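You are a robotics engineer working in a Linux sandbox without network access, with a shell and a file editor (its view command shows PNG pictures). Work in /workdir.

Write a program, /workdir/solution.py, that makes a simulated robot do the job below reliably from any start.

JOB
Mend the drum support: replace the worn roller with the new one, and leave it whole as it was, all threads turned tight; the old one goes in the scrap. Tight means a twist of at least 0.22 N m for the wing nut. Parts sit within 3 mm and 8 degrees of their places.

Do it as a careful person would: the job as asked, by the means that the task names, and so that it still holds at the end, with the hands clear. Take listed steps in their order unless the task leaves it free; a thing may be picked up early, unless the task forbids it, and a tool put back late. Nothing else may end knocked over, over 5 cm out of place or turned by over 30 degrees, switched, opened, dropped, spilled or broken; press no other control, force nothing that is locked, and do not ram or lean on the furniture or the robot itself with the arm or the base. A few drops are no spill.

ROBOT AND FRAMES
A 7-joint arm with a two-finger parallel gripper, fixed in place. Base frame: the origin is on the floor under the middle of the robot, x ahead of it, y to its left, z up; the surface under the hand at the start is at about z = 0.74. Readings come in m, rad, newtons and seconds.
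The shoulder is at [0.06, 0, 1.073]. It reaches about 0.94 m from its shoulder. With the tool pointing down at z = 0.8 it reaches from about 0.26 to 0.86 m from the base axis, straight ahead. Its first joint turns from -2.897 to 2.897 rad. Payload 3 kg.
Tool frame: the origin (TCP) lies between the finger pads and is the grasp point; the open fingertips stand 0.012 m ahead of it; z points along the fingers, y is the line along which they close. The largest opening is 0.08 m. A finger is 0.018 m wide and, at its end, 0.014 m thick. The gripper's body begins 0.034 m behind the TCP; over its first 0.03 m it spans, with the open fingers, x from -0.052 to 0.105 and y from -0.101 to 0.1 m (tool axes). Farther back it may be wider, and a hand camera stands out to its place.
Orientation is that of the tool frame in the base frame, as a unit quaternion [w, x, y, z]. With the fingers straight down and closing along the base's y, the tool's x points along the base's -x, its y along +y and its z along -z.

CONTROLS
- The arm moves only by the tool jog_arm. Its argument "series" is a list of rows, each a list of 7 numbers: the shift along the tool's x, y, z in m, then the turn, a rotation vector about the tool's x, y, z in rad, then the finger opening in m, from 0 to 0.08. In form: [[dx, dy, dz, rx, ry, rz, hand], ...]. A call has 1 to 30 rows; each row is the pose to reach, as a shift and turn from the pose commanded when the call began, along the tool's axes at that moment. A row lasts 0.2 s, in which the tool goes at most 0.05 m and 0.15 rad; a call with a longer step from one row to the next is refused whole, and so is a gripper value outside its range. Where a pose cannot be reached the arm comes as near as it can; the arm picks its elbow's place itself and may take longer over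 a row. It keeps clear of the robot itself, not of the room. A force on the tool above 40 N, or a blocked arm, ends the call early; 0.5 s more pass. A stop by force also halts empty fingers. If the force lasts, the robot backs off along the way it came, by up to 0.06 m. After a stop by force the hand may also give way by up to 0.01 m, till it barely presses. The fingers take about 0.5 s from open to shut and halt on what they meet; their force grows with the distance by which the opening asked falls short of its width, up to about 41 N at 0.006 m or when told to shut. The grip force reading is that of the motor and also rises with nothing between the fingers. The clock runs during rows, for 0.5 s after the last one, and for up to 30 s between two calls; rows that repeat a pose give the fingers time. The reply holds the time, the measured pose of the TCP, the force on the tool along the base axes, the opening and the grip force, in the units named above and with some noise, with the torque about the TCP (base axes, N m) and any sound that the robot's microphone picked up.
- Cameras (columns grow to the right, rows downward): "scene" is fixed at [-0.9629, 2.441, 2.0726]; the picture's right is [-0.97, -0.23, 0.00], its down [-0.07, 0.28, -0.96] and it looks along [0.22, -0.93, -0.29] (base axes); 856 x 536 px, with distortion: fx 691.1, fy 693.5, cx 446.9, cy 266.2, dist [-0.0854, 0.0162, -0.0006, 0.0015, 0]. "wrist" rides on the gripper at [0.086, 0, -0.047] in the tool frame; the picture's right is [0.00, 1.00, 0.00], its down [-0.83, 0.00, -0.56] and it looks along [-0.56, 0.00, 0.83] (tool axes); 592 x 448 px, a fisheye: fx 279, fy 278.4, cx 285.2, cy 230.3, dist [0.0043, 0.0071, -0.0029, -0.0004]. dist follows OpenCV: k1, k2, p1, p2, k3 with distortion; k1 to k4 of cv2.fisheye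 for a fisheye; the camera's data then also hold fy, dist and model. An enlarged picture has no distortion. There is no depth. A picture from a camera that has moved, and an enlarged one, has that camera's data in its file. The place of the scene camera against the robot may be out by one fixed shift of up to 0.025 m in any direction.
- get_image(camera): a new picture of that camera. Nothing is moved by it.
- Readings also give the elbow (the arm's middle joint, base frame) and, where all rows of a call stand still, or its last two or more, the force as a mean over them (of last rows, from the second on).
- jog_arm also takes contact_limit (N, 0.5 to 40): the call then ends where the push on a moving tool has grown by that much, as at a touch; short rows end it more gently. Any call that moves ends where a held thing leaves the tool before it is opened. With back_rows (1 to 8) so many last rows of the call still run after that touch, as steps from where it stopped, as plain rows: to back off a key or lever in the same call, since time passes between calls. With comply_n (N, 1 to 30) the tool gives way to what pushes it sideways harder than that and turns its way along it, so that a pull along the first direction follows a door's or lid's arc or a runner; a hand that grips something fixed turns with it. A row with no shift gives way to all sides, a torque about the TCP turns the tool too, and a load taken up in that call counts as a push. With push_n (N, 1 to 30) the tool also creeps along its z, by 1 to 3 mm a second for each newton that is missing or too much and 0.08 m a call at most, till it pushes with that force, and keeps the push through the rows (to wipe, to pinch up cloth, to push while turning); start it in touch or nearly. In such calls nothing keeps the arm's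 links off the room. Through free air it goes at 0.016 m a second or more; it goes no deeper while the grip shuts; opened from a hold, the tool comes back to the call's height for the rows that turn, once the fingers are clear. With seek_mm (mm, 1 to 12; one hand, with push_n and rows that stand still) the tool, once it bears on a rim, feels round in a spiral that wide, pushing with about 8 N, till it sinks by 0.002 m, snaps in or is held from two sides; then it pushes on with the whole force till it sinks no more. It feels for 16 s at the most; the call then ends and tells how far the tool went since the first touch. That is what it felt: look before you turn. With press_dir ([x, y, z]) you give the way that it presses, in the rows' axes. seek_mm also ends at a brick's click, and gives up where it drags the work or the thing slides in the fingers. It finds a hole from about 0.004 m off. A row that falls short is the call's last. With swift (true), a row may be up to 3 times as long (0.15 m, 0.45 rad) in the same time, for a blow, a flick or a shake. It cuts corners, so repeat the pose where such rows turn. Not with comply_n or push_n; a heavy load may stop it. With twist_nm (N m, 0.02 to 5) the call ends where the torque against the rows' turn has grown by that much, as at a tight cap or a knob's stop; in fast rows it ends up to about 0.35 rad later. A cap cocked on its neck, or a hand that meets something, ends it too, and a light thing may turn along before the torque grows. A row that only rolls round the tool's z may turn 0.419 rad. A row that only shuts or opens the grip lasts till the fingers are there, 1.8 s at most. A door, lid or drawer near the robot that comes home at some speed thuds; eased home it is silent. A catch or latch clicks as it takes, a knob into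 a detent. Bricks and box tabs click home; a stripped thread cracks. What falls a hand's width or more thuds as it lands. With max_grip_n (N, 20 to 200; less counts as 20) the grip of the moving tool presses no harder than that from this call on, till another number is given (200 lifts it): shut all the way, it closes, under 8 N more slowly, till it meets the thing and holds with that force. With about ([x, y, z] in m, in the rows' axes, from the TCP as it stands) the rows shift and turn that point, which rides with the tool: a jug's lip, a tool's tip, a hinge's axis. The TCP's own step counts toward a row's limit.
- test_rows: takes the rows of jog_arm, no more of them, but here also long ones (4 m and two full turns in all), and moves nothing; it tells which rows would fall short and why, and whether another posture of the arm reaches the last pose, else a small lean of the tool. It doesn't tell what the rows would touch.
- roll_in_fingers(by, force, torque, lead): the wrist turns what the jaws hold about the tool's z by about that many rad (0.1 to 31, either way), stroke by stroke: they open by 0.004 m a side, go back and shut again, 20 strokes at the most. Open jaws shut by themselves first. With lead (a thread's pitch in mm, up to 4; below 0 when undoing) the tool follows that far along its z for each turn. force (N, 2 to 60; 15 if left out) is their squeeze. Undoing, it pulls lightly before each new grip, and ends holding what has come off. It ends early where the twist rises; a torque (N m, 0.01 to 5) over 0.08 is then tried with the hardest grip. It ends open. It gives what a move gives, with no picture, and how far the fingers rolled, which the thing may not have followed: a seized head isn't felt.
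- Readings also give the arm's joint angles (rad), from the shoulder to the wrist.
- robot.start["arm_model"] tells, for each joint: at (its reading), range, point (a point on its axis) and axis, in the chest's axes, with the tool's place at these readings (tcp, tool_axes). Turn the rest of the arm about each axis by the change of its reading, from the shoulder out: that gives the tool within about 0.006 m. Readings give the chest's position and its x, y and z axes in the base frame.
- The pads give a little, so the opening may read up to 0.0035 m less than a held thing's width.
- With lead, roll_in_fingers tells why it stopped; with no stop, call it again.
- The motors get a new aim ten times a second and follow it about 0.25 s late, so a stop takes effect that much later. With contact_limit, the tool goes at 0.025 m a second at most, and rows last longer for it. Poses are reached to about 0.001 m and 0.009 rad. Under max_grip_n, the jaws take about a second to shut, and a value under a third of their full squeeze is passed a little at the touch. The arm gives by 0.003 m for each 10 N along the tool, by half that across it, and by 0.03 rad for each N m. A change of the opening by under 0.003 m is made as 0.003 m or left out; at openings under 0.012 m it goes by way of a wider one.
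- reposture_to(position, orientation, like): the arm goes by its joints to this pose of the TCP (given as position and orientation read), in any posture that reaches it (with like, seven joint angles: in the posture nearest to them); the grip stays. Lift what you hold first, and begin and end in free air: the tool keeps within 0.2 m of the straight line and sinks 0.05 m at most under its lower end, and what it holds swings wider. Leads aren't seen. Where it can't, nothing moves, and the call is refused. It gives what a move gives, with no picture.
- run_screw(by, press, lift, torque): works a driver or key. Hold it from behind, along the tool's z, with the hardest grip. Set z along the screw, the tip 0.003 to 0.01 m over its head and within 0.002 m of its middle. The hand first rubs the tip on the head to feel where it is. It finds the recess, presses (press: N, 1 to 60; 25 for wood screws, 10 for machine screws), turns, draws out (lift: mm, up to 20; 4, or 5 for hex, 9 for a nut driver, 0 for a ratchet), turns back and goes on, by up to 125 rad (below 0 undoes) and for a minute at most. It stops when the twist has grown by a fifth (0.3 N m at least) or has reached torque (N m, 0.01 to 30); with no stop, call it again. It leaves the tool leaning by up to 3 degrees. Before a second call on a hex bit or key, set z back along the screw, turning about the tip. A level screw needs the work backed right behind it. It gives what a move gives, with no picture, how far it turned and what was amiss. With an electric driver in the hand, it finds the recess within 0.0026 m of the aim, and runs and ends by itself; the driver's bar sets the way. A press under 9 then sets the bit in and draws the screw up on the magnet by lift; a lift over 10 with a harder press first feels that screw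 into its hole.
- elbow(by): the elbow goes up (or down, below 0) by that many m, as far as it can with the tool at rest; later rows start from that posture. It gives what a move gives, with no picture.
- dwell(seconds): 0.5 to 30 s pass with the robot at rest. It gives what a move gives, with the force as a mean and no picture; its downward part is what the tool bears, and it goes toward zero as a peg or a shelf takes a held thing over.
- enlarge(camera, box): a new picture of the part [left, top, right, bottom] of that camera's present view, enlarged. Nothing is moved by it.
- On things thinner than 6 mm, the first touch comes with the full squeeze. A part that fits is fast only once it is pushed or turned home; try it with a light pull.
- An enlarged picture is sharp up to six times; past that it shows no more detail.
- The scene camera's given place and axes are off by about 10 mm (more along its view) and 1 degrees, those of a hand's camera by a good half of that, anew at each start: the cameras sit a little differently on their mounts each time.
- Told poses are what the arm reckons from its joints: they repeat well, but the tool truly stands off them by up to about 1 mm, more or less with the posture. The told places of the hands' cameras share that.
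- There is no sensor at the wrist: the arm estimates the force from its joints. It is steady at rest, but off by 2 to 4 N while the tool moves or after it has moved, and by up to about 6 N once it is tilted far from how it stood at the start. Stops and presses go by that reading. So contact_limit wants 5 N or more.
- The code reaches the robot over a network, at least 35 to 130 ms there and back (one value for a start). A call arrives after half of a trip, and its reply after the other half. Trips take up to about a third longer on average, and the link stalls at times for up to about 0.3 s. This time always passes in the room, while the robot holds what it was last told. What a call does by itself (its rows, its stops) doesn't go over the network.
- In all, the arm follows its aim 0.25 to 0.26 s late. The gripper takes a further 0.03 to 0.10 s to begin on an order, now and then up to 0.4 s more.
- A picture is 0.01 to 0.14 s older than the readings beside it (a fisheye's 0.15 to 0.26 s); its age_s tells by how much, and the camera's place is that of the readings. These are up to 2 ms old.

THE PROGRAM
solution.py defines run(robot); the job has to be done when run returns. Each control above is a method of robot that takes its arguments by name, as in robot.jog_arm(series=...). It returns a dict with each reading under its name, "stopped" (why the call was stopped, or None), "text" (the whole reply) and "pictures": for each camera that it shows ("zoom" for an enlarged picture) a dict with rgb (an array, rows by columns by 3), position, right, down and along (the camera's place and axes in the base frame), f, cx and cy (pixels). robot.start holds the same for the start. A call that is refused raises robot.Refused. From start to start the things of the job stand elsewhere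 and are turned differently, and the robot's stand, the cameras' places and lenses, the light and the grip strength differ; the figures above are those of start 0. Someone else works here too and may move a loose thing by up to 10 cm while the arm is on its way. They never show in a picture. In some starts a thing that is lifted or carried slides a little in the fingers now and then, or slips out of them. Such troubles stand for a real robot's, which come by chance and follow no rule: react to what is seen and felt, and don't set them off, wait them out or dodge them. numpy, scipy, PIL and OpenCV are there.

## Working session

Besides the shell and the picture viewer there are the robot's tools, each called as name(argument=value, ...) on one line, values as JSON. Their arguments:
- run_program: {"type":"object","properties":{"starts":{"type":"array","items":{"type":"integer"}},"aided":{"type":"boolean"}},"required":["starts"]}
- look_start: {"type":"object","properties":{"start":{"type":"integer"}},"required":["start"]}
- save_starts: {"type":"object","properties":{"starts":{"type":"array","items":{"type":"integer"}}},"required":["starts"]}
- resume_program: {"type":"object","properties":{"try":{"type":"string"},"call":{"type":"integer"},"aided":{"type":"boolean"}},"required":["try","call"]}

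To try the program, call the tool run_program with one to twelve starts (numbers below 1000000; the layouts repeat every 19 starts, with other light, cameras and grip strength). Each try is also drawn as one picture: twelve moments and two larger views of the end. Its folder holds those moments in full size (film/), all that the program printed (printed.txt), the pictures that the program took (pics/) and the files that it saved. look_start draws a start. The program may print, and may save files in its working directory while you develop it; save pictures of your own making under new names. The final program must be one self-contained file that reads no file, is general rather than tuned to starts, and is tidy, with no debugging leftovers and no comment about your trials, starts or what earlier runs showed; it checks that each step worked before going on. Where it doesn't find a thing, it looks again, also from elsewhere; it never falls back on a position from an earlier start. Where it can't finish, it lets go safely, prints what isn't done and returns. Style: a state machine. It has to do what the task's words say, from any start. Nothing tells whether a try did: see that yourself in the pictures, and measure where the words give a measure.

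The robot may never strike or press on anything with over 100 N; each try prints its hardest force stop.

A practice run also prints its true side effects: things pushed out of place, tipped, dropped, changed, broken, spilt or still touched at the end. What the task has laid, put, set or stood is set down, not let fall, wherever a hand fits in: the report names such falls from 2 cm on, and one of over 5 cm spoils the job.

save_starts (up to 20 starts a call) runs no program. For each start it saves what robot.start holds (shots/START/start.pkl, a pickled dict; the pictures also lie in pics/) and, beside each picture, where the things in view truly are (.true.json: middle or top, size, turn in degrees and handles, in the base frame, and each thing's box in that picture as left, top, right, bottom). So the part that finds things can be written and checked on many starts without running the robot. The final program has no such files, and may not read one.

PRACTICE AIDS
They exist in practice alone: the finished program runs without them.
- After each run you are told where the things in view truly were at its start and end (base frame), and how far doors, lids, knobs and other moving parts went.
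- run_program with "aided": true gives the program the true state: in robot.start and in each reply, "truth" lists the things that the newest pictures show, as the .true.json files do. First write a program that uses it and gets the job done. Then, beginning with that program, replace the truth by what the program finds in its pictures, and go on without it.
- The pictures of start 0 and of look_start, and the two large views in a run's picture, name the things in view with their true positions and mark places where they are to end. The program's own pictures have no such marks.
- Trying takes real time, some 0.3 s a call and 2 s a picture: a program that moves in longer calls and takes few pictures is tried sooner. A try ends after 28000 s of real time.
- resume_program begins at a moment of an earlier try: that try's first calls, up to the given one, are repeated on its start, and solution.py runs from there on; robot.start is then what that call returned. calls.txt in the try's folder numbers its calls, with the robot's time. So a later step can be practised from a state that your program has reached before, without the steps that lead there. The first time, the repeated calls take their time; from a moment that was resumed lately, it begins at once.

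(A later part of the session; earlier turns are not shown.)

```bash
cd /workdir; grep -v "pic " runs/014_start2/trace.txt | cut -c1-190
```

```text
survey_wing call 0 t0 p[ 0.5593 -0.0166  1.0473] gap0.0799 push0.0
      q [(0.58+0.1j)]
measure_wing call 4 t5.9 p[0.5527 0.0503 1.0731] gap0.0799 push-3.0
  station True [ 0.6109 -0.03    0.7399] 0.0 cam [-6.4  0.   0.8] [-0.52  0.35  0.23] [[0.61, -0.03, 0.764]]
      q [0.77, 0.3, 0.81, 0.38, 0.74, 0.36, 0.31, 0.7, 0.35, 0.26, 0.79, 0.26, 0.3, 0.77, 0.37, 0.38]
    match 0.45 ['scrap tray [0.6097 0.3319 0.7518] yaw90 tilt3.4 err[-0.3  1.9 -2.2] dyaw-0.3 ttilt0', 'scrap tray [0.6103 0.3328 0.7491] yaw0 tilt1.9 err[ 0.3  2.8 -4.9] dyaw0.4 ttilt0']
      q [(0.98+0j), (0.78+0j), (0.75+0.39j), (0.67+0.39j), (0.67-0.02j), (0.65-0.02j)]
    match 0.015 ['scrap tray [0.6123 0.3295 0.7542] yaw90 tilt3.3 err[ 2.3 -0.5  0.2] dyaw-0.4 ttilt0', 'scrap tray [0.6113 0.3343 0.7509] yaw178 tilt5.6 err[ 1.3  4.3 -3.1] dyaw-1.9 ttilt0'
      q [(0.86+0.45j), (0.64+0.46j), 0.42, (0.61+0.37j), 0.28]
  confirm scrap tray [0.6117 0.3292 0.7533] yaw90 tilt0.9 err[ 1.7 -0.8 -0.7] dyaw0.0 ttilt0
      q [0.81]
    match 0.45 ['new roller [ 0.7135 -0.1677  0.7487] yaw1 tilt0.9 err[ 0.5 -0.7 -3.3] dyaw-0.2 ttilt0']
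      q [(0.96+0.03j), (0.76+0j), (0.75+0j), (0.56+0j), 0.53, 0.49]
    match 0.015 ['new roller [ 0.7137 -0.1671  0.7509] yaw1 tilt0.4 err[ 0.7 -0.1 -1.1] dyaw0.2 ttilt0']
      q [(0.84+0j)]
  confirm new roller [ 0.7135 -0.167   0.7513] yaw0 tilt0.1 err[ 0.5 -0.  -0.7] dyaw0.4 ttilt0
      q [0.85]
next_step_wing call 39 t62.0 p[ 0.7147 -0.1606  0.8508] gap0.0799 push-0.1
check_wing call 42 t66.2 p[0.5685 0.0464 1.0725] gap0.0799 push0.5
    match 0.015 ['wing nut [ 0.6108 -0.0301  0.8046] yaw0 tilt0.2 err[ 0.8 -0.1 -0.4] dyaw0.2 ttilt0', 'wing nut [ 0.6107 -0.0301  0.8047] yaw-180 tilt0.2 err[ 0.7 -0.1 -0.3] dyaw0.1 ttilt0'
      q [(0.85-0.02j), 0.36, 0.38, (0.84-0.02j), 0.4]
  confirm wing nut [ 0.6108 -0.0301  0.8043] yaw0 tilt0.2 err[ 0.8 -0.1 -0.7] dyaw0.2 ttilt0
      q [0.84]
pick_wing call 48 t73.8 p[ 0.6108 -0.0235  0.8843] gap0.0799 push-0.4
      #53 {'contact_limit': 6} p[0.6116, -0.0301, 0.8243] F[-0.3, -0.1, 0.0] T-0.01 gap0.0562  [] 
unscrew_wing call 54 t83.6 p[ 0.6116 -0.03    0.8245] gap0.0346 push2.2
lift_wing call 119 t182.3 p[ 0.6107 -0.0301  0.8287] gap0.0349 push-1.6
park_wing call 120 t184.3 p[ 0.6112 -0.0301  0.8482] gap0.0349 push-1.3
      q [0.87, 0.88, 0.23]
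  grip [ 0.2 -0.   0.3] [-0.4  0.6 -0.6] wing nut [ 0.5104 -0.19    0.7765] yaw-22 tilt0.6 err[ 0.4  0.  -0.5] dyaw0.0 ttilt0
      #126 {'contact_limit': 6} p[0.5114, -0.1898, 0.7654] F[0.8, 0.3, 0.4] T0.07 gap0.0349 stopped in row 8: the force on the tool changed by [] 
      #127 {'contact_limit': 6} p[0.511, -0.19, 0.7654] F[0.0, 0.7, 0.3] T0.05 gap0.0349 stopped in row 3: the force on the tool changed by [] 
      #128 {'contact_limit': 6} p[0.511, -0.19, 0.7653] F[-0.3, 1.0, 0.0] T0.05 gap0.0349 stopped in row 3: the force on the tool changed by [] 
release_wing call 128 t194.9 p[ 0.511  -0.19    0.7653] gap0.0349 push1.3
check_wing call 130 t197.1 p[ 0.5108 -0.1898  0.7956] gap0.0461 push0.0
    match 0.015 ['wing nut [ 0.5106 -0.1899  0.7521] yaw-22 tilt0.2 err[0.6 0.1 0.1] dyaw0.0 ttilt0', 'wing nut [ 0.5106 -0.1899  0.7521] yaw158 tilt0.2 err[0.6 0.1 0.1] dyaw-0.0 ttilt0']
      q [(0.9-0.06j), (0.89-0.06j), 0.51, 0.43, 0.43]
  confirm wing nut [ 0.5107 -0.1899  0.7517] yaw-22 tilt0.1 err[ 0.7  0.1 -0.3] dyaw-0.0 ttilt0
      q [0.89]
next_step_brace call 137 t204.2 p[ 0.5131 -0.1826  0.85  ] gap0.0461 push0.0
check_brace call 140 t207.9 p[0.568  0.0455 1.0726] gap0.0461 push0.3
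    match 0.015 ['brace [ 0.6349 -0.03    0.7955] yaw0 tilt0.2 err[-0.1 -0.   0.5] dyaw0.1 ttilt0', 'brace [ 0.6352 -0.03    0.7951] yaw-180 tilt0.5 err[0.2 0.  0.1] dyaw0.1 ttilt0']
      q [(0.84-0.02j), (0.84-0.02j), (0.57-0.02j), (0.57-0.02j), 0.27]
  confirm brace [ 0.6358 -0.03    0.7949] yaw0 tilt0.5 err[ 0.8  0.  -0.1] dyaw0.1 ttilt0
      q [0.8]
pick_brace call 145 t215.0 p[ 0.6349 -0.0237  0.8758] gap0.0461 push-0.5
      #149 {'contact_limit': 6} p[0.6365, -0.031, 0.8049] F[0.2, 1.8, -0.1] T0.13 gap0.0461  [] 
lift_brace call 150 t224.0 p[ 0.6364 -0.0307  0.805 ] gap0.0256 push1.6
park_brace call 151 t226.0 p[ 0.6361 -0.03    0.825 ] gap0.0256 push-3.1
      q [0.84, 0.66, 0.6]
  grip [ 0.8 -0.2 -0.1] [-0.3  0.   0. ] brace [ 0.5909 -0.19    0.7697] yaw-20 tilt0.0 err[ 0.9  0.  -0.3] dyaw0.3 ttilt0
      #157 {'contact_limit': 6} p[0.5925, -0.19, 0.7551] F[-1.5, 2.2, 1.5] T0.15 gap0.0256 stopped in row 8: the force on the tool changed by [] 
      #158 {'contact_limit': 6} p[0.5923, -0.1905, 0.755] F[-0.3, 3.3, 0.0] T0.05 gap0.0256 stopped in row 4: the force on the tool changed by [] 
      #159 {'contact_limit': 6} p[0.5921, -0.1897, 0.7552] F[-0.4, 2.4, 0.1] T0.06 gap0.0256 stopped in row 3: the force on the tool changed by [] 
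release_brace call 159 t235.9 p[ 0.5921 -0.1897  0.7552] gap0.0256 push1.9
check_brace call 161 t238.1 p[ 0.5924 -0.1902  0.7849] gap0.0364 push0.3
    match 0.015 ['brace [ 0.5916 -0.1897  0.7448] yaw160 tilt0.5 err[ 0.6 -0.7 -0.2] dyaw0.4 ttilt0', 'brace [ 0.5916 -0.1897  0.7448] yaw-20 tilt0.5 err[ 0.6 -0.7 -0.2] dyaw0.4 ttilt0']
      q [(0.93-0.02j), (0.94-0.02j), (0.64-0.03j), 0.23, 0.24]
  confirm brace [ 0.5916 -0.1898  0.7446] yaw160 tilt0.4 err[ 0.6 -0.8 -0.4] dyaw0.3 ttilt0
      q [0.89]
next_step_clip call 167 t244.5 p[ 0.594  -0.1833  0.8504] gap0.0364 push0.4
check_clip call 170 t248.3 p[0.5679 0.0457 1.0732] gap0.0364 push1.0
    match 0.015 ['clip [ 0.6092 -0.0274  0.7796] yaw120 tilt0.7 err[-3.8  2.6 -0.4] dyaw0.1 ttilt0', 'clip [ 0.6138 -0.0301  0.7796] yaw0 tilt0.6 err[ 0.8 -0.1 -0.4] dyaw0.1 ttilt0']
      q [(0.92+0j), (0.94+0j), 0.32, 0.3, 0.28]
  confirm clip [ 0.6091 -0.0274  0.7799] yaw120 tilt0.3 err[-3.9  2.6 -0.1] dyaw0.1 ttilt0
      q [0.91]
pick_clip call 176 t256.0 p[ 0.6095 -0.0215  0.8605] gap0.0364 push0.7
      #180 {'contact_limit': 6} p[0.6096, -0.0321, 0.7909] F[-1.0, 2.1, -0.4] T0.07 gap0.0526  [] 
lift_clip call 181 t266.3 p[ 0.6096 -0.0322  0.7909] gap0.0302 push-1.8
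      #182 {} p[0.6098, -0.032, 0.8111] F[-2.1, 0.3, -1.3] T0.07 gap0.0302  ['heard: pop'] 
park_clip call 182 t268.3 p[ 0.6098 -0.032   0.8111] gap0.0302 push-2.7
      q [0.82, 0.29, 0.31]
  grip [-0.4 -0.2  0.2] [-0.5 -0.4  0.1] clip [0.4716 0.1302 0.768 ] yaw93 tilt0.8 err[ 0.6  1.2 -1. ] dyaw-0.2 ttilt0
      #189 {'contact_limit': 6} p[0.4728, 0.1261, 0.7547] F[0.8, 0.9, -0.3] T0.12 gap0.0302 stopped in row 9: the force on the tool changed by [] 
      #190 {'contact_limit': 6} p[0.4728, 0.126, 0.7547] F[0.9, 0.6, -0.3] T0.16 gap0.0302 stopped in row 2: the force on the tool changed by [] 
      #191 {'contact_limit': 6} p[0.4728, 0.126, 0.7546] F[1.0, 1.0, -0.8] T0.17 gap0.0302 stopped in row 3: the force on the tool changed by [] 
release_clip call 191 t280.3 p[0.4728 0.126  0.7546] gap0.0302 push0.6
check_clip call 193 t282.5 p[0.4732 0.1262 0.7845] gap0.0425 push1.0
    match 0.015 ['clip [0.4704 0.1306 0.7432] yaw92 tilt0.8 err[ 0.4  0.6 -0.8] dyaw0.3 ttilt0', 'clip [0.4679 0.1258 0.7431] yaw-148 tilt0.8 err[-2.1 -4.2 -0.9] dyaw0.3 ttilt0']
      q [(0.95+0j), (0.95+0j), 0.46, 0.38, 0.33]
  confirm clip [0.4704 0.1306 0.7434] yaw92 tilt0.1 err[ 0.4  0.6 -0.6] dyaw0.2 ttilt0
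      q [0.92]
next_step_worn call 199 t290.1 p[0.4684 0.1365 0.8503] gap0.0425 push1.2
check_worn call 199 t290.1 p[0.4684 0.1365 0.8503] gap0.0425 push1.2
    match 0.015 ['worn roller [ 0.6108 -0.03    0.7627] yaw1 tilt0.4 err[ 0.8 -0.  -1.3] dyaw-0.4 ttilt0']
      q [(0.91+0.14j)]
  confirm worn roller [ 0.6107 -0.03    0.763 ] yaw1 tilt0.2 err[ 0.7 -0.  -1. ] dyaw-0.2 ttilt0
      q [0.89]
pick_worn call 205 t299.3 p[ 0.611  -0.0232  0.8504] gap0.0425 push0.4
      #210 {'contact_limit': 6} p[0.6112, -0.0299, 0.7767] F[-0.1, 2.5, -0.2] T0.09 gap0.0785  [] 
lift_worn call 211 t309.7 p[ 0.6113 -0.0299  0.7767] gap0.0569 push1.5
scrap_worn call 212 t311.7 p[ 0.6108 -0.0299  0.7975] gap0.0569 push0.9
    match 0.12 ['scrap tray [0.6097 0.3289 0.754 ] yaw0 tilt0.1 err[-0.3 -1.1  0. ] dyaw0.1 ttilt0', 'scrap tray [0.6097 0.3289 0.754 ] yaw90 tilt0.1 err[-0.3 -1.1  0. ] dyaw0.1 ttilt0']
      q [(0.9+0.39j), (0.9+0.39j), 0.39, 0.23, 0.23]
      #220 {'contact_limit': 6} p[0.6101, 0.3291, 0.7687] F[-0.3, -0.9, 1.7] T0.24 gap0.0569 stopped in row 9: the force on the tool changed by [] 
      #221 {'contact_limit': 6} p[0.6101, 0.3293, 0.7687] F[0.0, 1.5, 0.4] T0.17 gap0.0569 stopped in row 3: the force on the tool changed by [] 
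      #222 {'contact_limit': 6} p[0.6101, 0.3292, 0.7687] F[0.4, 1.4, -0.9] T0.2 gap0.0569 stopped in row 3: the force on the tool changed by [] 
release_worn call 222 t326.4 p[0.6101 0.3292 0.7687] gap0.0569 push0.0
check_worn call 224 t328.4 p[0.61   0.3287 0.7982] gap0.068 push0.0
    match 0.015 ['worn roller [0.6098 0.3291 0.7546] yaw45 tilt0.5 err[ 0.8  0.1 -1.4] dyaw0.4 ttilt0']
      q [(0.92+0.14j)]
  confirm worn roller [0.6096 0.329  0.755 ] yaw46 tilt0.1 err[ 0.6 -0.  -1. ] dyaw-0.1 ttilt0
      q [0.89]
next_step_new call 231 t335.8 p[0.6065 0.3344 0.8501] gap0.068 push0.0
check_new call 231 t335.8 p[0.6065 0.3344 0.8501] gap0.068 push0.0
    match 0.015 ['new roller [ 0.7136 -0.1669  0.7506] yaw1 tilt0.4 err[ 0.6  0.1 -1.4] dyaw0.1 ttilt0']
      q [(0.86+0j), 0.28]
  confirm new roller [ 0.7135 -0.1669  0.7507] yaw1 tilt0.3 err[ 0.5  0.1 -1.3] dyaw0.3 ttilt0
      q [0.86]
pick_new call 237 t345.8 p[ 0.7147 -0.1607  0.8502] gap0.068 push0.7
    match 0.006 []
      q [0.11]
MISHAP it is not where it was
check_new call 241 t351.6 p[ 0.7136 -0.1671  0.8002] gap0.0778 push1.0
    match 0.015 []
      q [0.08, 0.08, 0.09, 0.08, 0.08]
  confirm ('NONE', array([ 0.714, -0.167,  0.74 ]))
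    match 0.12 ['new roller [ 0.6913 -0.2442  0.7495] yaw-1 tilt0.1 err[ 0.3 -0.2 -2.5] dyaw0.5 ttilt0']
      q [(0.78+0j), 0.44, 0.42, 0.41, 0.38, 0.36]
    match 0.015 ['new roller [ 0.6913 -0.2439  0.7508] yaw-1 tilt0.4 err[ 0.3  0.1 -1.2] dyaw0.3 ttilt0']
      q [(0.91+0j)]
  confirm new roller [ 0.6912 -0.2439  0.751 ] yaw-0 tilt0.1 err[ 0.2  0.1 -1. ] dyaw-0.2 ttilt0
      q [0.87]
pick_new call 254 t365.6 p[ 0.6937 -0.237   0.85  ] gap0.0778 push-0.7
    match 0.006 ['new roller [ 0.6911 -0.2441  0.7515] yaw-1 tilt0.1 err[ 0.1 -0.1 -0.5] dyaw0.4 ttilt0']
      q [(0.87+0j)]
      #260 {'contact_limit': 6} p[0.6908, -0.2439, 0.7641] F[1.0, 0.7, 0.0] T0.16 gap0.0778  [] 
lift_new call 261 t376.8 p[ 0.6907 -0.244   0.7641] gap0.0565 push-1.5
seat_new call 262 t378.8 p[ 0.6902 -0.2444  0.7845] gap0.0565 push-2.5
      q [0.87, 0.39, 0.31]
  grip [-1.4 -0.   0.3] [-0.4 -0.2  0.2] new roller [ 0.6123 -0.0303  0.8253] yaw15 tilt0.0 err[ 1.3 -0.3 -0.7] dyaw0.1 ttilt0
      #269 {'contact_limit': 6} p[0.6094, -0.0303, 0.8118] F[1.0, 1.1, -0.1] T0.05 gap0.0565 stopped in row 11: the force on the tool changed b [] 
      #270 {'contact_limit': 6} p[0.6101, -0.0302, 0.7762] F[2.0, -0.6, 3.9] T0.23 gap0.0565  [] 
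release_new call 270 t391.2 p[ 0.6101 -0.0302  0.7762] gap0.0565 push5.9
check_new call 273 t394.1 p[ 0.6093 -0.0303  0.8072] gap0.0677 push0.8
    match 0.015 ['new roller [ 0.6109 -0.0303  0.7625] yaw15 tilt0.5 err[ 0.9 -0.3 -1.5] dyaw-0.0 ttilt0']
      q [(0.88+0j)]
  confirm new roller [ 0.6106 -0.0302  0.7633] yaw14 tilt0.3 err[ 0.6 -0.2 -0.7] dyaw-0.2 ttilt0
      q [0.79]
next_step_clip call 279 t400.8 p[ 0.6112 -0.0239  0.8501] gap0.0677 push2.6
check_clip call 279 t400.8 p[ 0.6112 -0.0239  0.8501] gap0.0677 push2.6
    match 0.015 ['clip [0.4704 0.1304 0.7432] yaw92 tilt0.9 err[ 0.4  0.4 -0.8] dyaw0.3 ttilt0', 'clip [0.4679 0.1257 0.7431] yaw-148 tilt0.9 err[-2.1 -4.3 -0.9] dyaw0.2 ttilt0']
      q [(0.95+0j), (0.95+0j), 0.44, 0.43, 0.39]
  confirm clip [0.4703 0.1304 0.7435] yaw92 tilt0.2 err[ 0.3  0.4 -0.5] dyaw0.1 ttilt0
      q [0.94]
pick_clip call 285 t409.2 p[0.4688 0.1371 0.8504] gap0.0677 push1.5
    match 0.006 ['clip [0.4701 0.1302 0.7437] yaw92 tilt0.1 err[ 0.1  0.2 -0.3] dyaw0.1 ttilt0']
      q [(0.95+0j)]
      #291 {'contact_limit': 6} p[0.4729, 0.1259, 0.7547] F[1.3, -1.2, 0.4] T0.1 gap0.0515  [] 
lift_clip call 292 t418.8 p[0.4729 0.1259 0.7548] gap0.0302 push0.7
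seat_clip call 293 t420.8 p[0.4727 0.1259 0.7746] gap0.0302 push-0.3
      q [0.84, 0.36, 0.36]
  grip [-1.2 -0.1  0.8] [ 0.2 -0.5  0.7] clip [ 0.615  -0.0309  0.8172] yaw-1 tilt0.0 err[ 2.  -0.9 -0.8] dyaw-0.7 ttilt0
      #300 {'contact_limit': 6} p[0.6093, -0.0317, 0.7925] F[1.5, 1.5, 1.4] T0.04 gap0.0302 stopped in row 14: the force on the tool changed b [] 
      #301 {'contact_limit': 6} p[0.609, -0.0318, 0.7925] F[1.1, 0.9, 1.3] T0.05 gap0.0302 stopped in row 2: the force on the tool changed by [] 
      #302 {'contact_limit': 6} p[0.6095, -0.0318, 0.7925] F[0.7, 1.7, 0.7] T0.07 gap0.0302 stopped in row 2: the force on the tool changed by [] 
snap_clip call 302 t434.6 p[ 0.6095 -0.0318  0.7925] gap0.0302 push2.2
      #303 {'push_n': 29} p[0.6094, -0.0322, 0.7908] F[-10.4, 3.2, 28.4] T0.14 gap0.0302  ['heard: snap'] 
release_clip call 304 t438.3 p[ 0.6094 -0.0322  0.7908] gap0.0302 push3.9
check_clip call 306 t440.5 p[ 0.6086 -0.0318  0.8205] gap0.0425 push1.0
    match 0.015 ['clip [ 0.6089 -0.0277  0.7794] yaw121 tilt1.3 err[-4.1  2.3 -0.6] dyaw0.1 ttilt0', 'clip [ 0.6136 -0.0303  0.7794] yaw1 tilt1.3 err[ 0.6 -0.3 -0.6] dyaw0.1 ttilt0']
      q [(0.93+0j), (0.94+0j), 0.43, 0.29, 0.32]
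  confirm clip [ 0.6089 -0.0276  0.7796] yaw121 tilt0.6 err[-4.1  2.4 -0.4] dyaw0.0 ttilt0
      q [0.76]
next_step_brace call 313 t447.9 p[ 0.6089 -0.0213  0.8596] gap0.0425 push1.7
check_brace call 313 t447.9 p[ 0.6089 -0.0213  0.8596] gap0.0425 push1.7
    match 0.015 ['brace [ 0.5914 -0.1898  0.745 ] yaw160 tilt0.4 err[ 0.4 -0.8  0. ] dyaw0.4 ttilt0', 'brace [ 0.5914 -0.1898  0.745 ] yaw-20 tilt0.4 err[ 0.4 -0.8  0. ] dyaw0.4 ttilt0']
      q [(0.91-0.02j), (0.92-0.02j), (0.64-0.03j), 0.27, 0.25]
  confirm brace [ 0.5914 -0.1899  0.7452] yaw160 tilt0.5 err[ 0.4 -0.9  0.2] dyaw0.4 ttilt0
      q [0.9]
pick_brace call 319 t457.3 p[ 0.594  -0.1837  0.8501] gap0.0425 push3.2
    match 0.006 ['brace [ 0.5913 -0.1896  0.7447] yaw-20 tilt0.1 err[ 0.3 -0.6 -0.3] dyaw0.4 ttilt0']
      q [(0.82-0.02j)]
      #325 {'contact_limit': 6} p[0.5912, -0.1895, 0.7544] F[0.4, 2.1, 0.8] T0.13 gap0.0464  [] 
lift_brace call 326 t468.6 p[ 0.5912 -0.1895  0.7545] gap0.0256 push0.9
seat_brace call 327 t470.6 p[ 0.591  -0.1893  0.775 ] gap0.0256 push0.6
      q [0.84, 0.58, 0.57]
  grip [-0.6 -0.2 -0.5] [-0.1 -0.5 -0. ] brace [ 0.6368 -0.0295  0.819 ] yaw-0 tilt0.5 err[ 0.8 -0.5 -0. ] dyaw-0.1 ttilt0
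      #334 {'contact_limit': 6} p[0.6351, -0.0295, 0.8109] F[0.9, 0.4, -1.5] T0.01 gap0.0256 stopped in row 7: the force on the tool changed by [] 
      #335 {'contact_limit': 6} p[0.6356, -0.0294, 0.8046] F[2.6, 1.9, 1.7] T0.13 gap0.0256 stopped in row 4: the force on the tool changed by [] 
      #336 {'contact_limit': 6} p[0.6351, -0.0298, 0.8046] F[0.8, 2.3, 2.0] T0.1 gap0.0256 stopped in row 2: the force on the tool changed by [] 
release_brace call 336 t481.5 p[ 0.6351 -0.0298  0.8046] gap0.0256 push3.4
check_brace call 338 t483.7 p[ 0.6345 -0.03    0.8345] gap0.0364 push0.3
    match 0.015 ['brace [ 0.6353 -0.03    0.7949] yaw-0 tilt0.5 err[ 0.3 -0.  -0.1] dyaw-0.1 ttilt0', 'brace [ 0.6353 -0.03    0.7949] yaw180 tilt0.6 err[ 0.3 -0.  -0.1] dyaw-0.1 ttilt0']
      q [(0.87-0.03j), (0.86-0.03j), (0.58-0.02j), (0.57-0.02j), 0.29]
  confirm brace [ 0.6356 -0.0301  0.7955] yaw-0 tilt0.4 err[ 0.6 -0.1  0.5] dyaw-0.1 ttilt0
      q [0.77]
next_step_wing call 345 t490.8 p[ 0.6358 -0.0228  0.8753] gap0.0364 push0.3
check_wing call 345 t490.8 p[ 0.6358 -0.0228  0.8753] gap0.0364 push0.3
    match 0.015 ['wing nut [ 0.5106 -0.1898  0.7519] yaw-22 tilt0.3 err[ 0.6  0.2 -0.1] dyaw0.0 ttilt0', 'wing nut [ 0.5106 -0.1898  0.7519] yaw158 tilt0.3 err[ 0.6  0.2 -0.1] dyaw-0.0 ttilt
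      q [(0.88-0.06j), (0.88-0.06j), 0.45, 0.5, 0.47]
  confirm wing nut [ 0.5108 -0.1898  0.7514] yaw-22 tilt0.4 err[ 0.8  0.2 -0.6] dyaw0.0 ttilt0
      q [0.89]
pick_wing call 351 t500.1 p[ 0.5136 -0.1841  0.8503] gap0.0364 push1.1
    match 0.006 ['wing nut [ 0.5109 -0.1896  0.7515] yaw-22 tilt0.1 err[ 0.9  0.4 -0.5] dyaw0.0 ttilt0']
      q [(0.93-0.03j)]
      #357 {'contact_limit': 6} p[0.5111, -0.1901, 0.7588] F[-0.2, 2.4, 1.2] T0.2 gap0.0335  [] 
lift_wing call 358 t513.1 p[ 0.5111 -0.1901  0.7588] gap0.0115 push-0.2
seat_wing call 359 t515.1 p[ 0.5105 -0.1901  0.778 ] gap0.0115 push-4.9
      q [0.89, 0.47, 0.49]
  grip [ 1.4 -0.2  0.1] [-0.4  0.5  0.4] wing nut [ 0.6118 -0.0306  0.8254] yaw-160 tilt0.0 err[ 0.8 -0.6 -0.6] dyaw-0.0 ttilt1
      #367 {'contact_limit': 6} p[0.6104, -0.0291, 0.8176] F[-1.0, 1.9, 2.1] T0.01 gap0.0115 stopped in row 6: the force on the tool changed by [] 
      #368 {'contact_limit': 6} p[0.6104, -0.0291, 0.8176] F[-0.5, 2.0, 1.9] T-0.02 gap0.0115 stopped in row 2: the force on the tool changed by [] 
      #369 {'contact_limit': 6} p[0.6104, -0.0291, 0.8176] F[-0.2, 1.6, 2.0] T0.0 gap0.0115 stopped in row 2: the force on the tool changed by [] 
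tighten_wing call 369 t530.6 p[ 0.6104 -0.0291  0.8176] gap0.0115 push3.2
      #370 {'twist_nm': 0.45} p[0.6107, -0.0307, 0.8173] F[1.9, -3.8, 0.4] T0.0 gap0.0115  [] 
      #377 {'twist_nm': 0.45} p[0.6107, -0.0309, 0.8138] F[1.9, -2.6, -0.7] T0.05 gap0.0119  [] 
      #382 {'twist_nm': 0.45} p[0.6107, -0.0303, 0.814] F[1.8, 1.7, -1.0] T0.11 gap0.0119  [] 
      #386 {'twist_nm': 0.45} p[0.6108, -0.0308, 0.8141] F[0.7, 0.1, -0.9] T-0.01 gap0.0119  [] 
      #391 {'twist_nm': 0.45} p[0.6106, -0.0312, 0.8129] F[1.9, 0.2, -1.5] T0.07 gap0.0119  [] 
      #396 {'twist_nm': 0.45} p[0.6107, -0.0299, 0.8128] F[3.1, 3.7, -0.6] T0.02 gap0.0119  [] 
      #401 {'twist_nm': 0.45} p[0.6108, -0.0299, 0.814] F[-0.6, 4.1, -0.9] T0.08 gap0.0115  [] 
      #406 {'twist_nm': 0.45} p[0.6106, -0.0306, 0.8141] F[1.8, -2.4, 0.7] T0.02 gap0.0115  [] 
      #411 {'twist_nm': 0.45} p[0.6109, -0.0308, 0.814] F[-2.5, -2.8, 1.7] T0.11 gap0.0112  [] 
      #416 {'twist_nm': 0.45} p[0.6108, -0.0305, 0.8138] F[0.1, 2.1, -1.0] T0.05 gap0.0112  [] 
      #420 {'twist_nm': 0.45} p[0.6107, -0.03, 0.8139] F[0.3, 1.0, 0.3] T0.0 gap0.0112  [] 
      #424 {'twist_nm': 0.45} p[0.6108, -0.0304, 0.8143] F[-0.5, 0.2, 1.0] T0.12 gap0.0112  [] 
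      #429 {'twist_nm': 0.45} p[0.6106, -0.0305, 0.8138] F[0.0, 1.1, 0.3] T0.04 gap0.0112 stopped in row 4: the torque grew by the amount as [] 
  twist 0.06 [-91.0]
  twist 0.19 [-91.0]
  twist 0.38 [-93.0]
  twist 0.43 [-97.0]
  twist 0.56 [-101.0]
release_wing call 453 t664.9 p[ 0.6107 -0.0301  0.8139] gap0.0115 push1.5
check_wing call 455 t667.1 p[ 0.6109 -0.03    0.8439] gap0.0234 push-1.6
    match 0.015 ['wing nut [ 0.6107 -0.0302  0.8043] yaw169 tilt0.1 err[ 0.7 -0.2 -0.7] dyaw0.1 ttilt0']
      q [0.32, (0.87-0.02j), 0.46, 0.37, 0.38]
  confirm wing nut [ 0.6108 -0.0301  0.8041] yaw169 tilt0.1 err[ 0.8 -0.1 -0.9] dyaw-0.0 ttilt0
      q [0.85]
next_step call 462 t675.4 p[ 0.6111 -0.0243  0.8846] gap0.0234 push0.1
finish call 462 t675.4 p[ 0.6111 -0.0243  0.8846] gap0.0234 push0.1
```

```bash
cd /workdir && ls && cat dev/build.sh && cat src/1_geom.py src/2_things.py
```

```text
dev
pics
runs
shots
solution.py
src
start0
#!/bin/bash
# build.sh            -> final program
# build.sh dev [opts] [extra.py] -> with the development shim
cd /workdir
cat src/[1-9]_*.py > solution.py
if [ "$1" = dev ]; then sed "s/DEVOPTS/$2/" dev/shim.py >> solution.py; [ -n "$3" ] && cat $3 >> solution.py; fi
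python3 -c "import ast;ast.parse(open('solution.py').read())"; wc -l solution.py
"""Replaces the worn roller of the drum support and puts it in the scrap tray.

The hand camera finds things by matching the edges of their known shapes. A state machine moves
one part at a time and looks at it again afterwards; a part that has been moved, has slipped or
has not gone home is found anew and handled again.
"""
import itertools
import math
import time
from dataclasses import dataclass
from enum import Enum, auto
from functools import lru_cache

import cv2
import numpy as np
from scipy.spatial import ConvexHull
from scipy.spatial.transform import Rotation

MM = 0.001
DEG = math.pi / 180
UP = np.array([0.0, 0.0, 1.0])
TABLE = 0.74


# ---------------------------------------------------------------- poses

def pose(position=(0, 0, 0), turn=(0, 0, 0)):
    """A 4 x 4 pose from a position and a rotation vector."""
    T = np.eye(4)
    T[:3, :3] = cv2.Rodrigues(np.array(turn, float))[0]
    T[:3, 3] = position
    return T


def flat(position, yaw):
    return pose(position, yaw * UP)


def spun(yaw):
    return pose(turn=yaw * UP)


def inv(T):
    return np.linalg.inv(T)


def apply(T, points):
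    return np.asarray(points) @ T[:3, :3].T + T[:3, 3]


def shifted(T, shift):
    return pose(shift) @ T


def turned(T, turn):
    """T turned about its own origin by a rotation vector in the base's axes."""
    return pose(T[:3, 3], turn) @ shifted(T, -T[:3, 3])


def at_height(T, z):
    return shifted(T, (z - T[2, 3]) * UP)


def rotvec(T):
    return Rotation.from_matrix(T[:3, :3]).as_rotvec()


def yaw_of(T):
    return math.atan2(T[1, 0], T[0, 0])


def tilt_of(T):
    return math.acos(np.clip(T[2, 2], -1, 1))


def wrap(angle, period=2 * math.pi):
    return (angle + period / 2) % period - period / 2


def unit(v):
    return v / np.maximum(np.linalg.norm(v, axis=-1, keepdims=True), 1e-12)


def apart(a, b):
    """The level distance between two points."""
    return math.hypot(a[0] - b[0], a[1] - b[1])


def swing(a, b):
    """The least rotation vector that takes the direction a to b."""
    axis = np.cross(a + [0, 1e-9, 0], b)
    return unit(axis) * math.atan2(np.linalg.norm(axis), a @ b)


def levelled(T):
    return turned(T, swing(T[:3, 2], UP))


# ---------------------------------------------------------------- shapes

def box(x0, x1, y0, y1, z0, z1):
    return [(x, y, z) for x in (x0, x1) for y in (y0, y1) for z in (z0, z1)]


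def circle(radius, z, x=0.0, y=0.0, sides=32):
    angles = np.arange(sides) * 2 * math.pi / sides
    return [(x + radius * math.cos(a), y + radius * math.sin(a), z) for a in angles]


def lathe(profile, x=0.0, y=0.0, sides=24):
    return [point for radius, z in profile for point in circle(radius, z, x, y, sides)]


class Shape:
    """Convex solids, and loops on their upper and lower faces, all given in mm.

    Kept are the solids' planes and points along all edges, with the faces that meet there.
    """

    def __init__(self, solids, upper=(), lower=(), spacing=1.0):
        self.corners = np.vstack(solids) * MM
        self.middle = (self.corners.min(0) + self.corners.max(0)) / 2
        self.radius = np.linalg.norm(self.corners - self.middle, axis=1).max()
        self.planes = []
        edges = []
        for points in solids:
            hull = ConvexHull(np.array(points) * MM)
            self.planes.append(np.unique(hull.equations.round(7), axis=0))
            normals = hull.equations[:, :3]
            for i, neighbours in enumerate(hull.neighbors):
                for k, j in enumerate(neighbours):
                    if j > i and normals[i] @ normals[j] < 0.9999:
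                        a, b = hull.points[np.delete(hull.simplices[i], k)]
                        edges.append((a, b, normals[i], normals[j], normals[i] @ normals[j] > 0.95))
        for loops, face in ((upper, UP), (lower, -UP)):
            for loop in loops:
                loop = np.array(loop) * MM
                edges += [(a, b, face, face, False) for a, b in zip(loop, np.roll(loop, 1, 0))]
        rows = []
        for a, b, face1, face2, smooth in edges:
            length = np.linalg.norm(b - a)
            n = max(1, round(length / (spacing * MM) + 0.01))
            rows += [(*(a + (b - a) * (k + 0.5) / n), *(b - a) / length, *face1, *face2, smooth) for k in range(n)]
        rows = np.array(rows)
        self.points, self.tangents, self.face1, self.face2 = np.split(rows[:, :12], 4, axis=1)
        self.smooth = rows[:, 12] > 0

    def hides(self, points, eye):
        """Which of the points lie behind this shape, seen from the eye (all in its own frame)."""
        hidden = np.zeros(len(points), bool)
        near = np.linalg.norm(np.cross(unit(points - eye), self.middle - eye), axis=1) < self.radius
        points = points[near]
        for planes in self.planes if len(points) else ():
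            start = points @ planes[:, :3].T + planes[:, 3] + 0.15 * MM
            slope = (eye - points) @ planes[:, :3].T
            crossing = -start / np.where(abs(slope) < 1e-12, 1e-12, slope)
            enter = np.where(slope < 0, crossing, 0).max(1)
            leave = np.where(slope >= 0, crossing, 1).min(1)
            hidden[near] |= enter < leave
        return hidden

    def outline(self, eye):
        """Indices of the edge points that show from the eye."""
        sight = eye - self.points
        front1, front2 = (self.face1 * sight).sum(1) > 0, (self.face2 * sight).sum(1) > 0
        shown = np.flatnonzero(np.where(self.smooth, front1 != front2, front1 | front2))
        return shown[~self.hides(self.points[shown], eye)]

    def distance(self, points):
        """About how far the points lie outside the shape; below zero inside."""
        return np.min([(points @ p[:, :3].T + p[:, 3]).max(1) for p in self.planes], axis=0)


def clearance(bodies, others):
    """About the least distance between two lists of (shape, pose) pairs; below zero they overlap."""
    least = math.inf
    for (a, A), (b, B) in itertools.product(bodies, others):
        if np.linalg.norm(apply(A, a.middle) - apply(B, b.middle)) < a.radius + b.radius + 0.03:
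            least = min(least, a.distance(apply(inv(A) @ B, b.points[::3])).min(),
                        b.distance(apply(inv(B) @ A, a.points[::3])).min())
    return least


def lowest(shape, T):
    return apply(T, shape.corners)[:, 2].min()


def highest(shape, T):
    return apply(T, shape.corners)[:, 2].max()


# ---------------------------------------------------------------- the things of the job

def holed(solids, circles, spacing=1.0):
    """A shape with circles (radius, lower z, upper z, x) on both of its faces."""
    return Shape(solids, [circle(r, top, x) for r, _, top, x in circles],
                 [circle(r, foot, x) for r, foot, _, x in circles], spacing)


WING = [(4.5, 5.9), (15, 11.4), (17.8, 14.4), (17.8, 22.9), (11.8, 22.9), (4.5, 12.7)]
NUT = holed([lathe([(7.05, 0), (6.05, 12.7)])]
            + [[(x, side * y, z) for y, z in WING for x in (-1.7, 1.7)] for side in (-1, 1)],
            [(3.3, 0, 12.7, 0)])
BRACE = holed([box(-39, 39, -12.6, 12.6, 0, 2.3), box(-36, 36, 11, 13, 0, 9.4), box(-36, 36, -13, -11, 0, 9.4)],
              [(3.6, 0, 2.3, -25), (3.6, 0, 2.3, 25)])
CLIP = holed([[apply(spun(k * 120 * DEG), corner) for k in range(3) for corner in box(18.5, 18.5, -4.7, 4.7, 0, 7.6)]],
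             [(6.3, 0, 7.6, 0)])
ROLLER = holed([lathe([(26.1, 2.7), (29.1, 5.8), (29.1, 18.2), (26.1, 21.3)], sides=48),
                lathe([(12.1, 0), (12.1, 24)], sides=32)],
               [(21.05, 2.7, 21.3, 0), (6.3, 0, 24, 0)])
POSTS = Shape([lathe([(6, 3.4), (6, 50)], 50), lathe([(3, 50), (3, 56.6), (1.8, 57.8)], 50),
               lathe([(6, 12), (6, 49), (5, 50)]), lathe([(3, 50), (3, 64.7), (2, 65.7)])])
PLATE = Shape([box(-50, 72, -150, 150, 0, 3.4), box(-51, -48.5, -150, 150, 0, 11), box(71, 73.5, -150, 150, 0, 11)],
              [[(-32.5, -35, 3.4), (7.5, -35, 3.4), (7.5, 35, 3.4), (-32.5, 35, 3.4)]]
              + [circle(4.5, 3.4, x, y, 12) for x in (-36, 59) for y in (-138.5, 138.5)], spacing=2.5)
TRAY = Shape([box(-64, 64, -64, 64, 0, 4)]
             + [apply(spun(k * 90 * DEG), box(61, 64, -64, 64, 0, 28)) for k in range(4)], spacing=2.5)
TRAY_OUTLINE = Shape([[point for x in (-53, 53) for y in (-53, 53) for point in lathe([(11, 0), (11, 28)], x, y)]],
                     spacing=2)
CAMERA_BOX = Shape([box(30, 112, -22, 22, -100, -38)], spacing=4)

STATIONS = [pose((0, -0.08, 0)), pose((0, 0.08, 0))]
SEATS = {ROLLER: pose((0, 0, 0.012)), CLIP: pose((0, 0, 0.036)),
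         BRACE: pose((0.025, 0, 0.05)), NUT: pose((0, 0, 0.053))}


@lru_cache(maxsize=None)
def hand(gap_mm):
    """The gripper's body and fingers in the tool frame."""
    inner = gap_mm / 2
    finger = [box(-9, 9, inner, inner + 14, -10, 12),
              box(-9, 9, inner + 3, inner + 14, -10, -10) + box(-10, 10, inner + 8, inner + 28, -34, -34)]
    fingers = [np.multiply(piece, (1, side, 1)) for piece in finger for side in (-1, 1)]
    return Shape(fingers + [box(-32, 32, -102, 102, -64, -34), box(-52, 40, -60, 60, -200, -60)], spacing=1.5)


def hand_at(tool, opening):
    return [(hand(round(opening / MM)), tool), (CAMERA_BOX, tool)]


@dataclass(frozen=True)
class Hold:
    """Where the fingertips meet on a part (mm), the direction they close in (degrees) and its width."""
    middle: tuple
    angle: float
    width: float
    spare: bool = False


@dataclass(eq=False)
class Thing:
    """A loose thing.

    rests are the ways it can lie: a turn from upright, and the yaw after which it looks the same.
    warmth is the range of how much redder than green it looks.
    """
    name: str
    shape: Shape
    rests: list
    holds: list = ()
    warmth: tuple = (-1, 0.1)
    pose: np.ndarray = None
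    seat: np.ndarray = None
    lost: bool = True
    fast: bool = True

    @property
    def alone(self):
        return [(TRAY_OUTLINE if self.shape is TRAY else self.shape, np.eye(4))]

    @property
    def middle(self):
        return apply(self.pose, self.shape.middle)

    def yaws(self, period):
        """Steps through a period, fine enough for a search."""
        return np.arange(0, period, min(0.18, 0.0045 / self.shape.radius))

    def resting(self, place, levels):
        """Every way it could lie at this place, on each of these levels."""
        poses = []
        for level, (turn, period) in itertools.product(levels, self.rests):
            T = pose(turn=np.multiply(turn, DEG))
            T = shifted(T, -apply(T, self.shape.middle) * (1, 1, 0) - lowest(self.shape, T) * UP)
            poses += [flat((*place[:2], level), yaw) @ T for yaw in self.yaws(period * DEG)]
        return poses

    def like(self, T, other):
        """Of the poses that look the same as T, the one turned least from the other."""
        period = self.rests[0][1] * DEG
        turn = yaw_of(inv(T) @ other)
        return T @ spun(turn - wrap(turn, period))


def roller(name, warmth):
    return Thing(name, ROLLER, [((0, 0, 0), 1), ((90, 0, 0), 180)],
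                 [Hold((0, 0, 13), angle, 0.058) for angle in range(0, 180, 15)], warmth)


def clip():
    return Thing("clip", CLIP, [((0, 0, 0), 120), ((0, -90, 0), 180)],
                 [Hold(apply(spun(angle * DEG), (2.6, 0, 3)), angle, 0.032) for angle in (0, 120, 240)])


def brace():
    return Thing("brace", BRACE, [((0, 0, 0), 180), ((180, 0, 0), 180), ((90, 0, 0), 360)],
                 [Hold((x, 0, 3), 90, 0.026, spare=x != 0) for x in (0, -15, 15, -28, 28)])


def wing_nut():
    return Thing("wing nut", NUT, [((0, 0, 0), 180), ((0, 100, 0), 360)],
                 [Hold((0, 0, 6), 0, 0.013), Hold((0, 0, 19), 90, 0.0356, spare=True)])


def scrap_tray():
    return Thing("scrap tray", TRAY, [((0, 0, 0), 90)], warmth=(0.25, 1))
```

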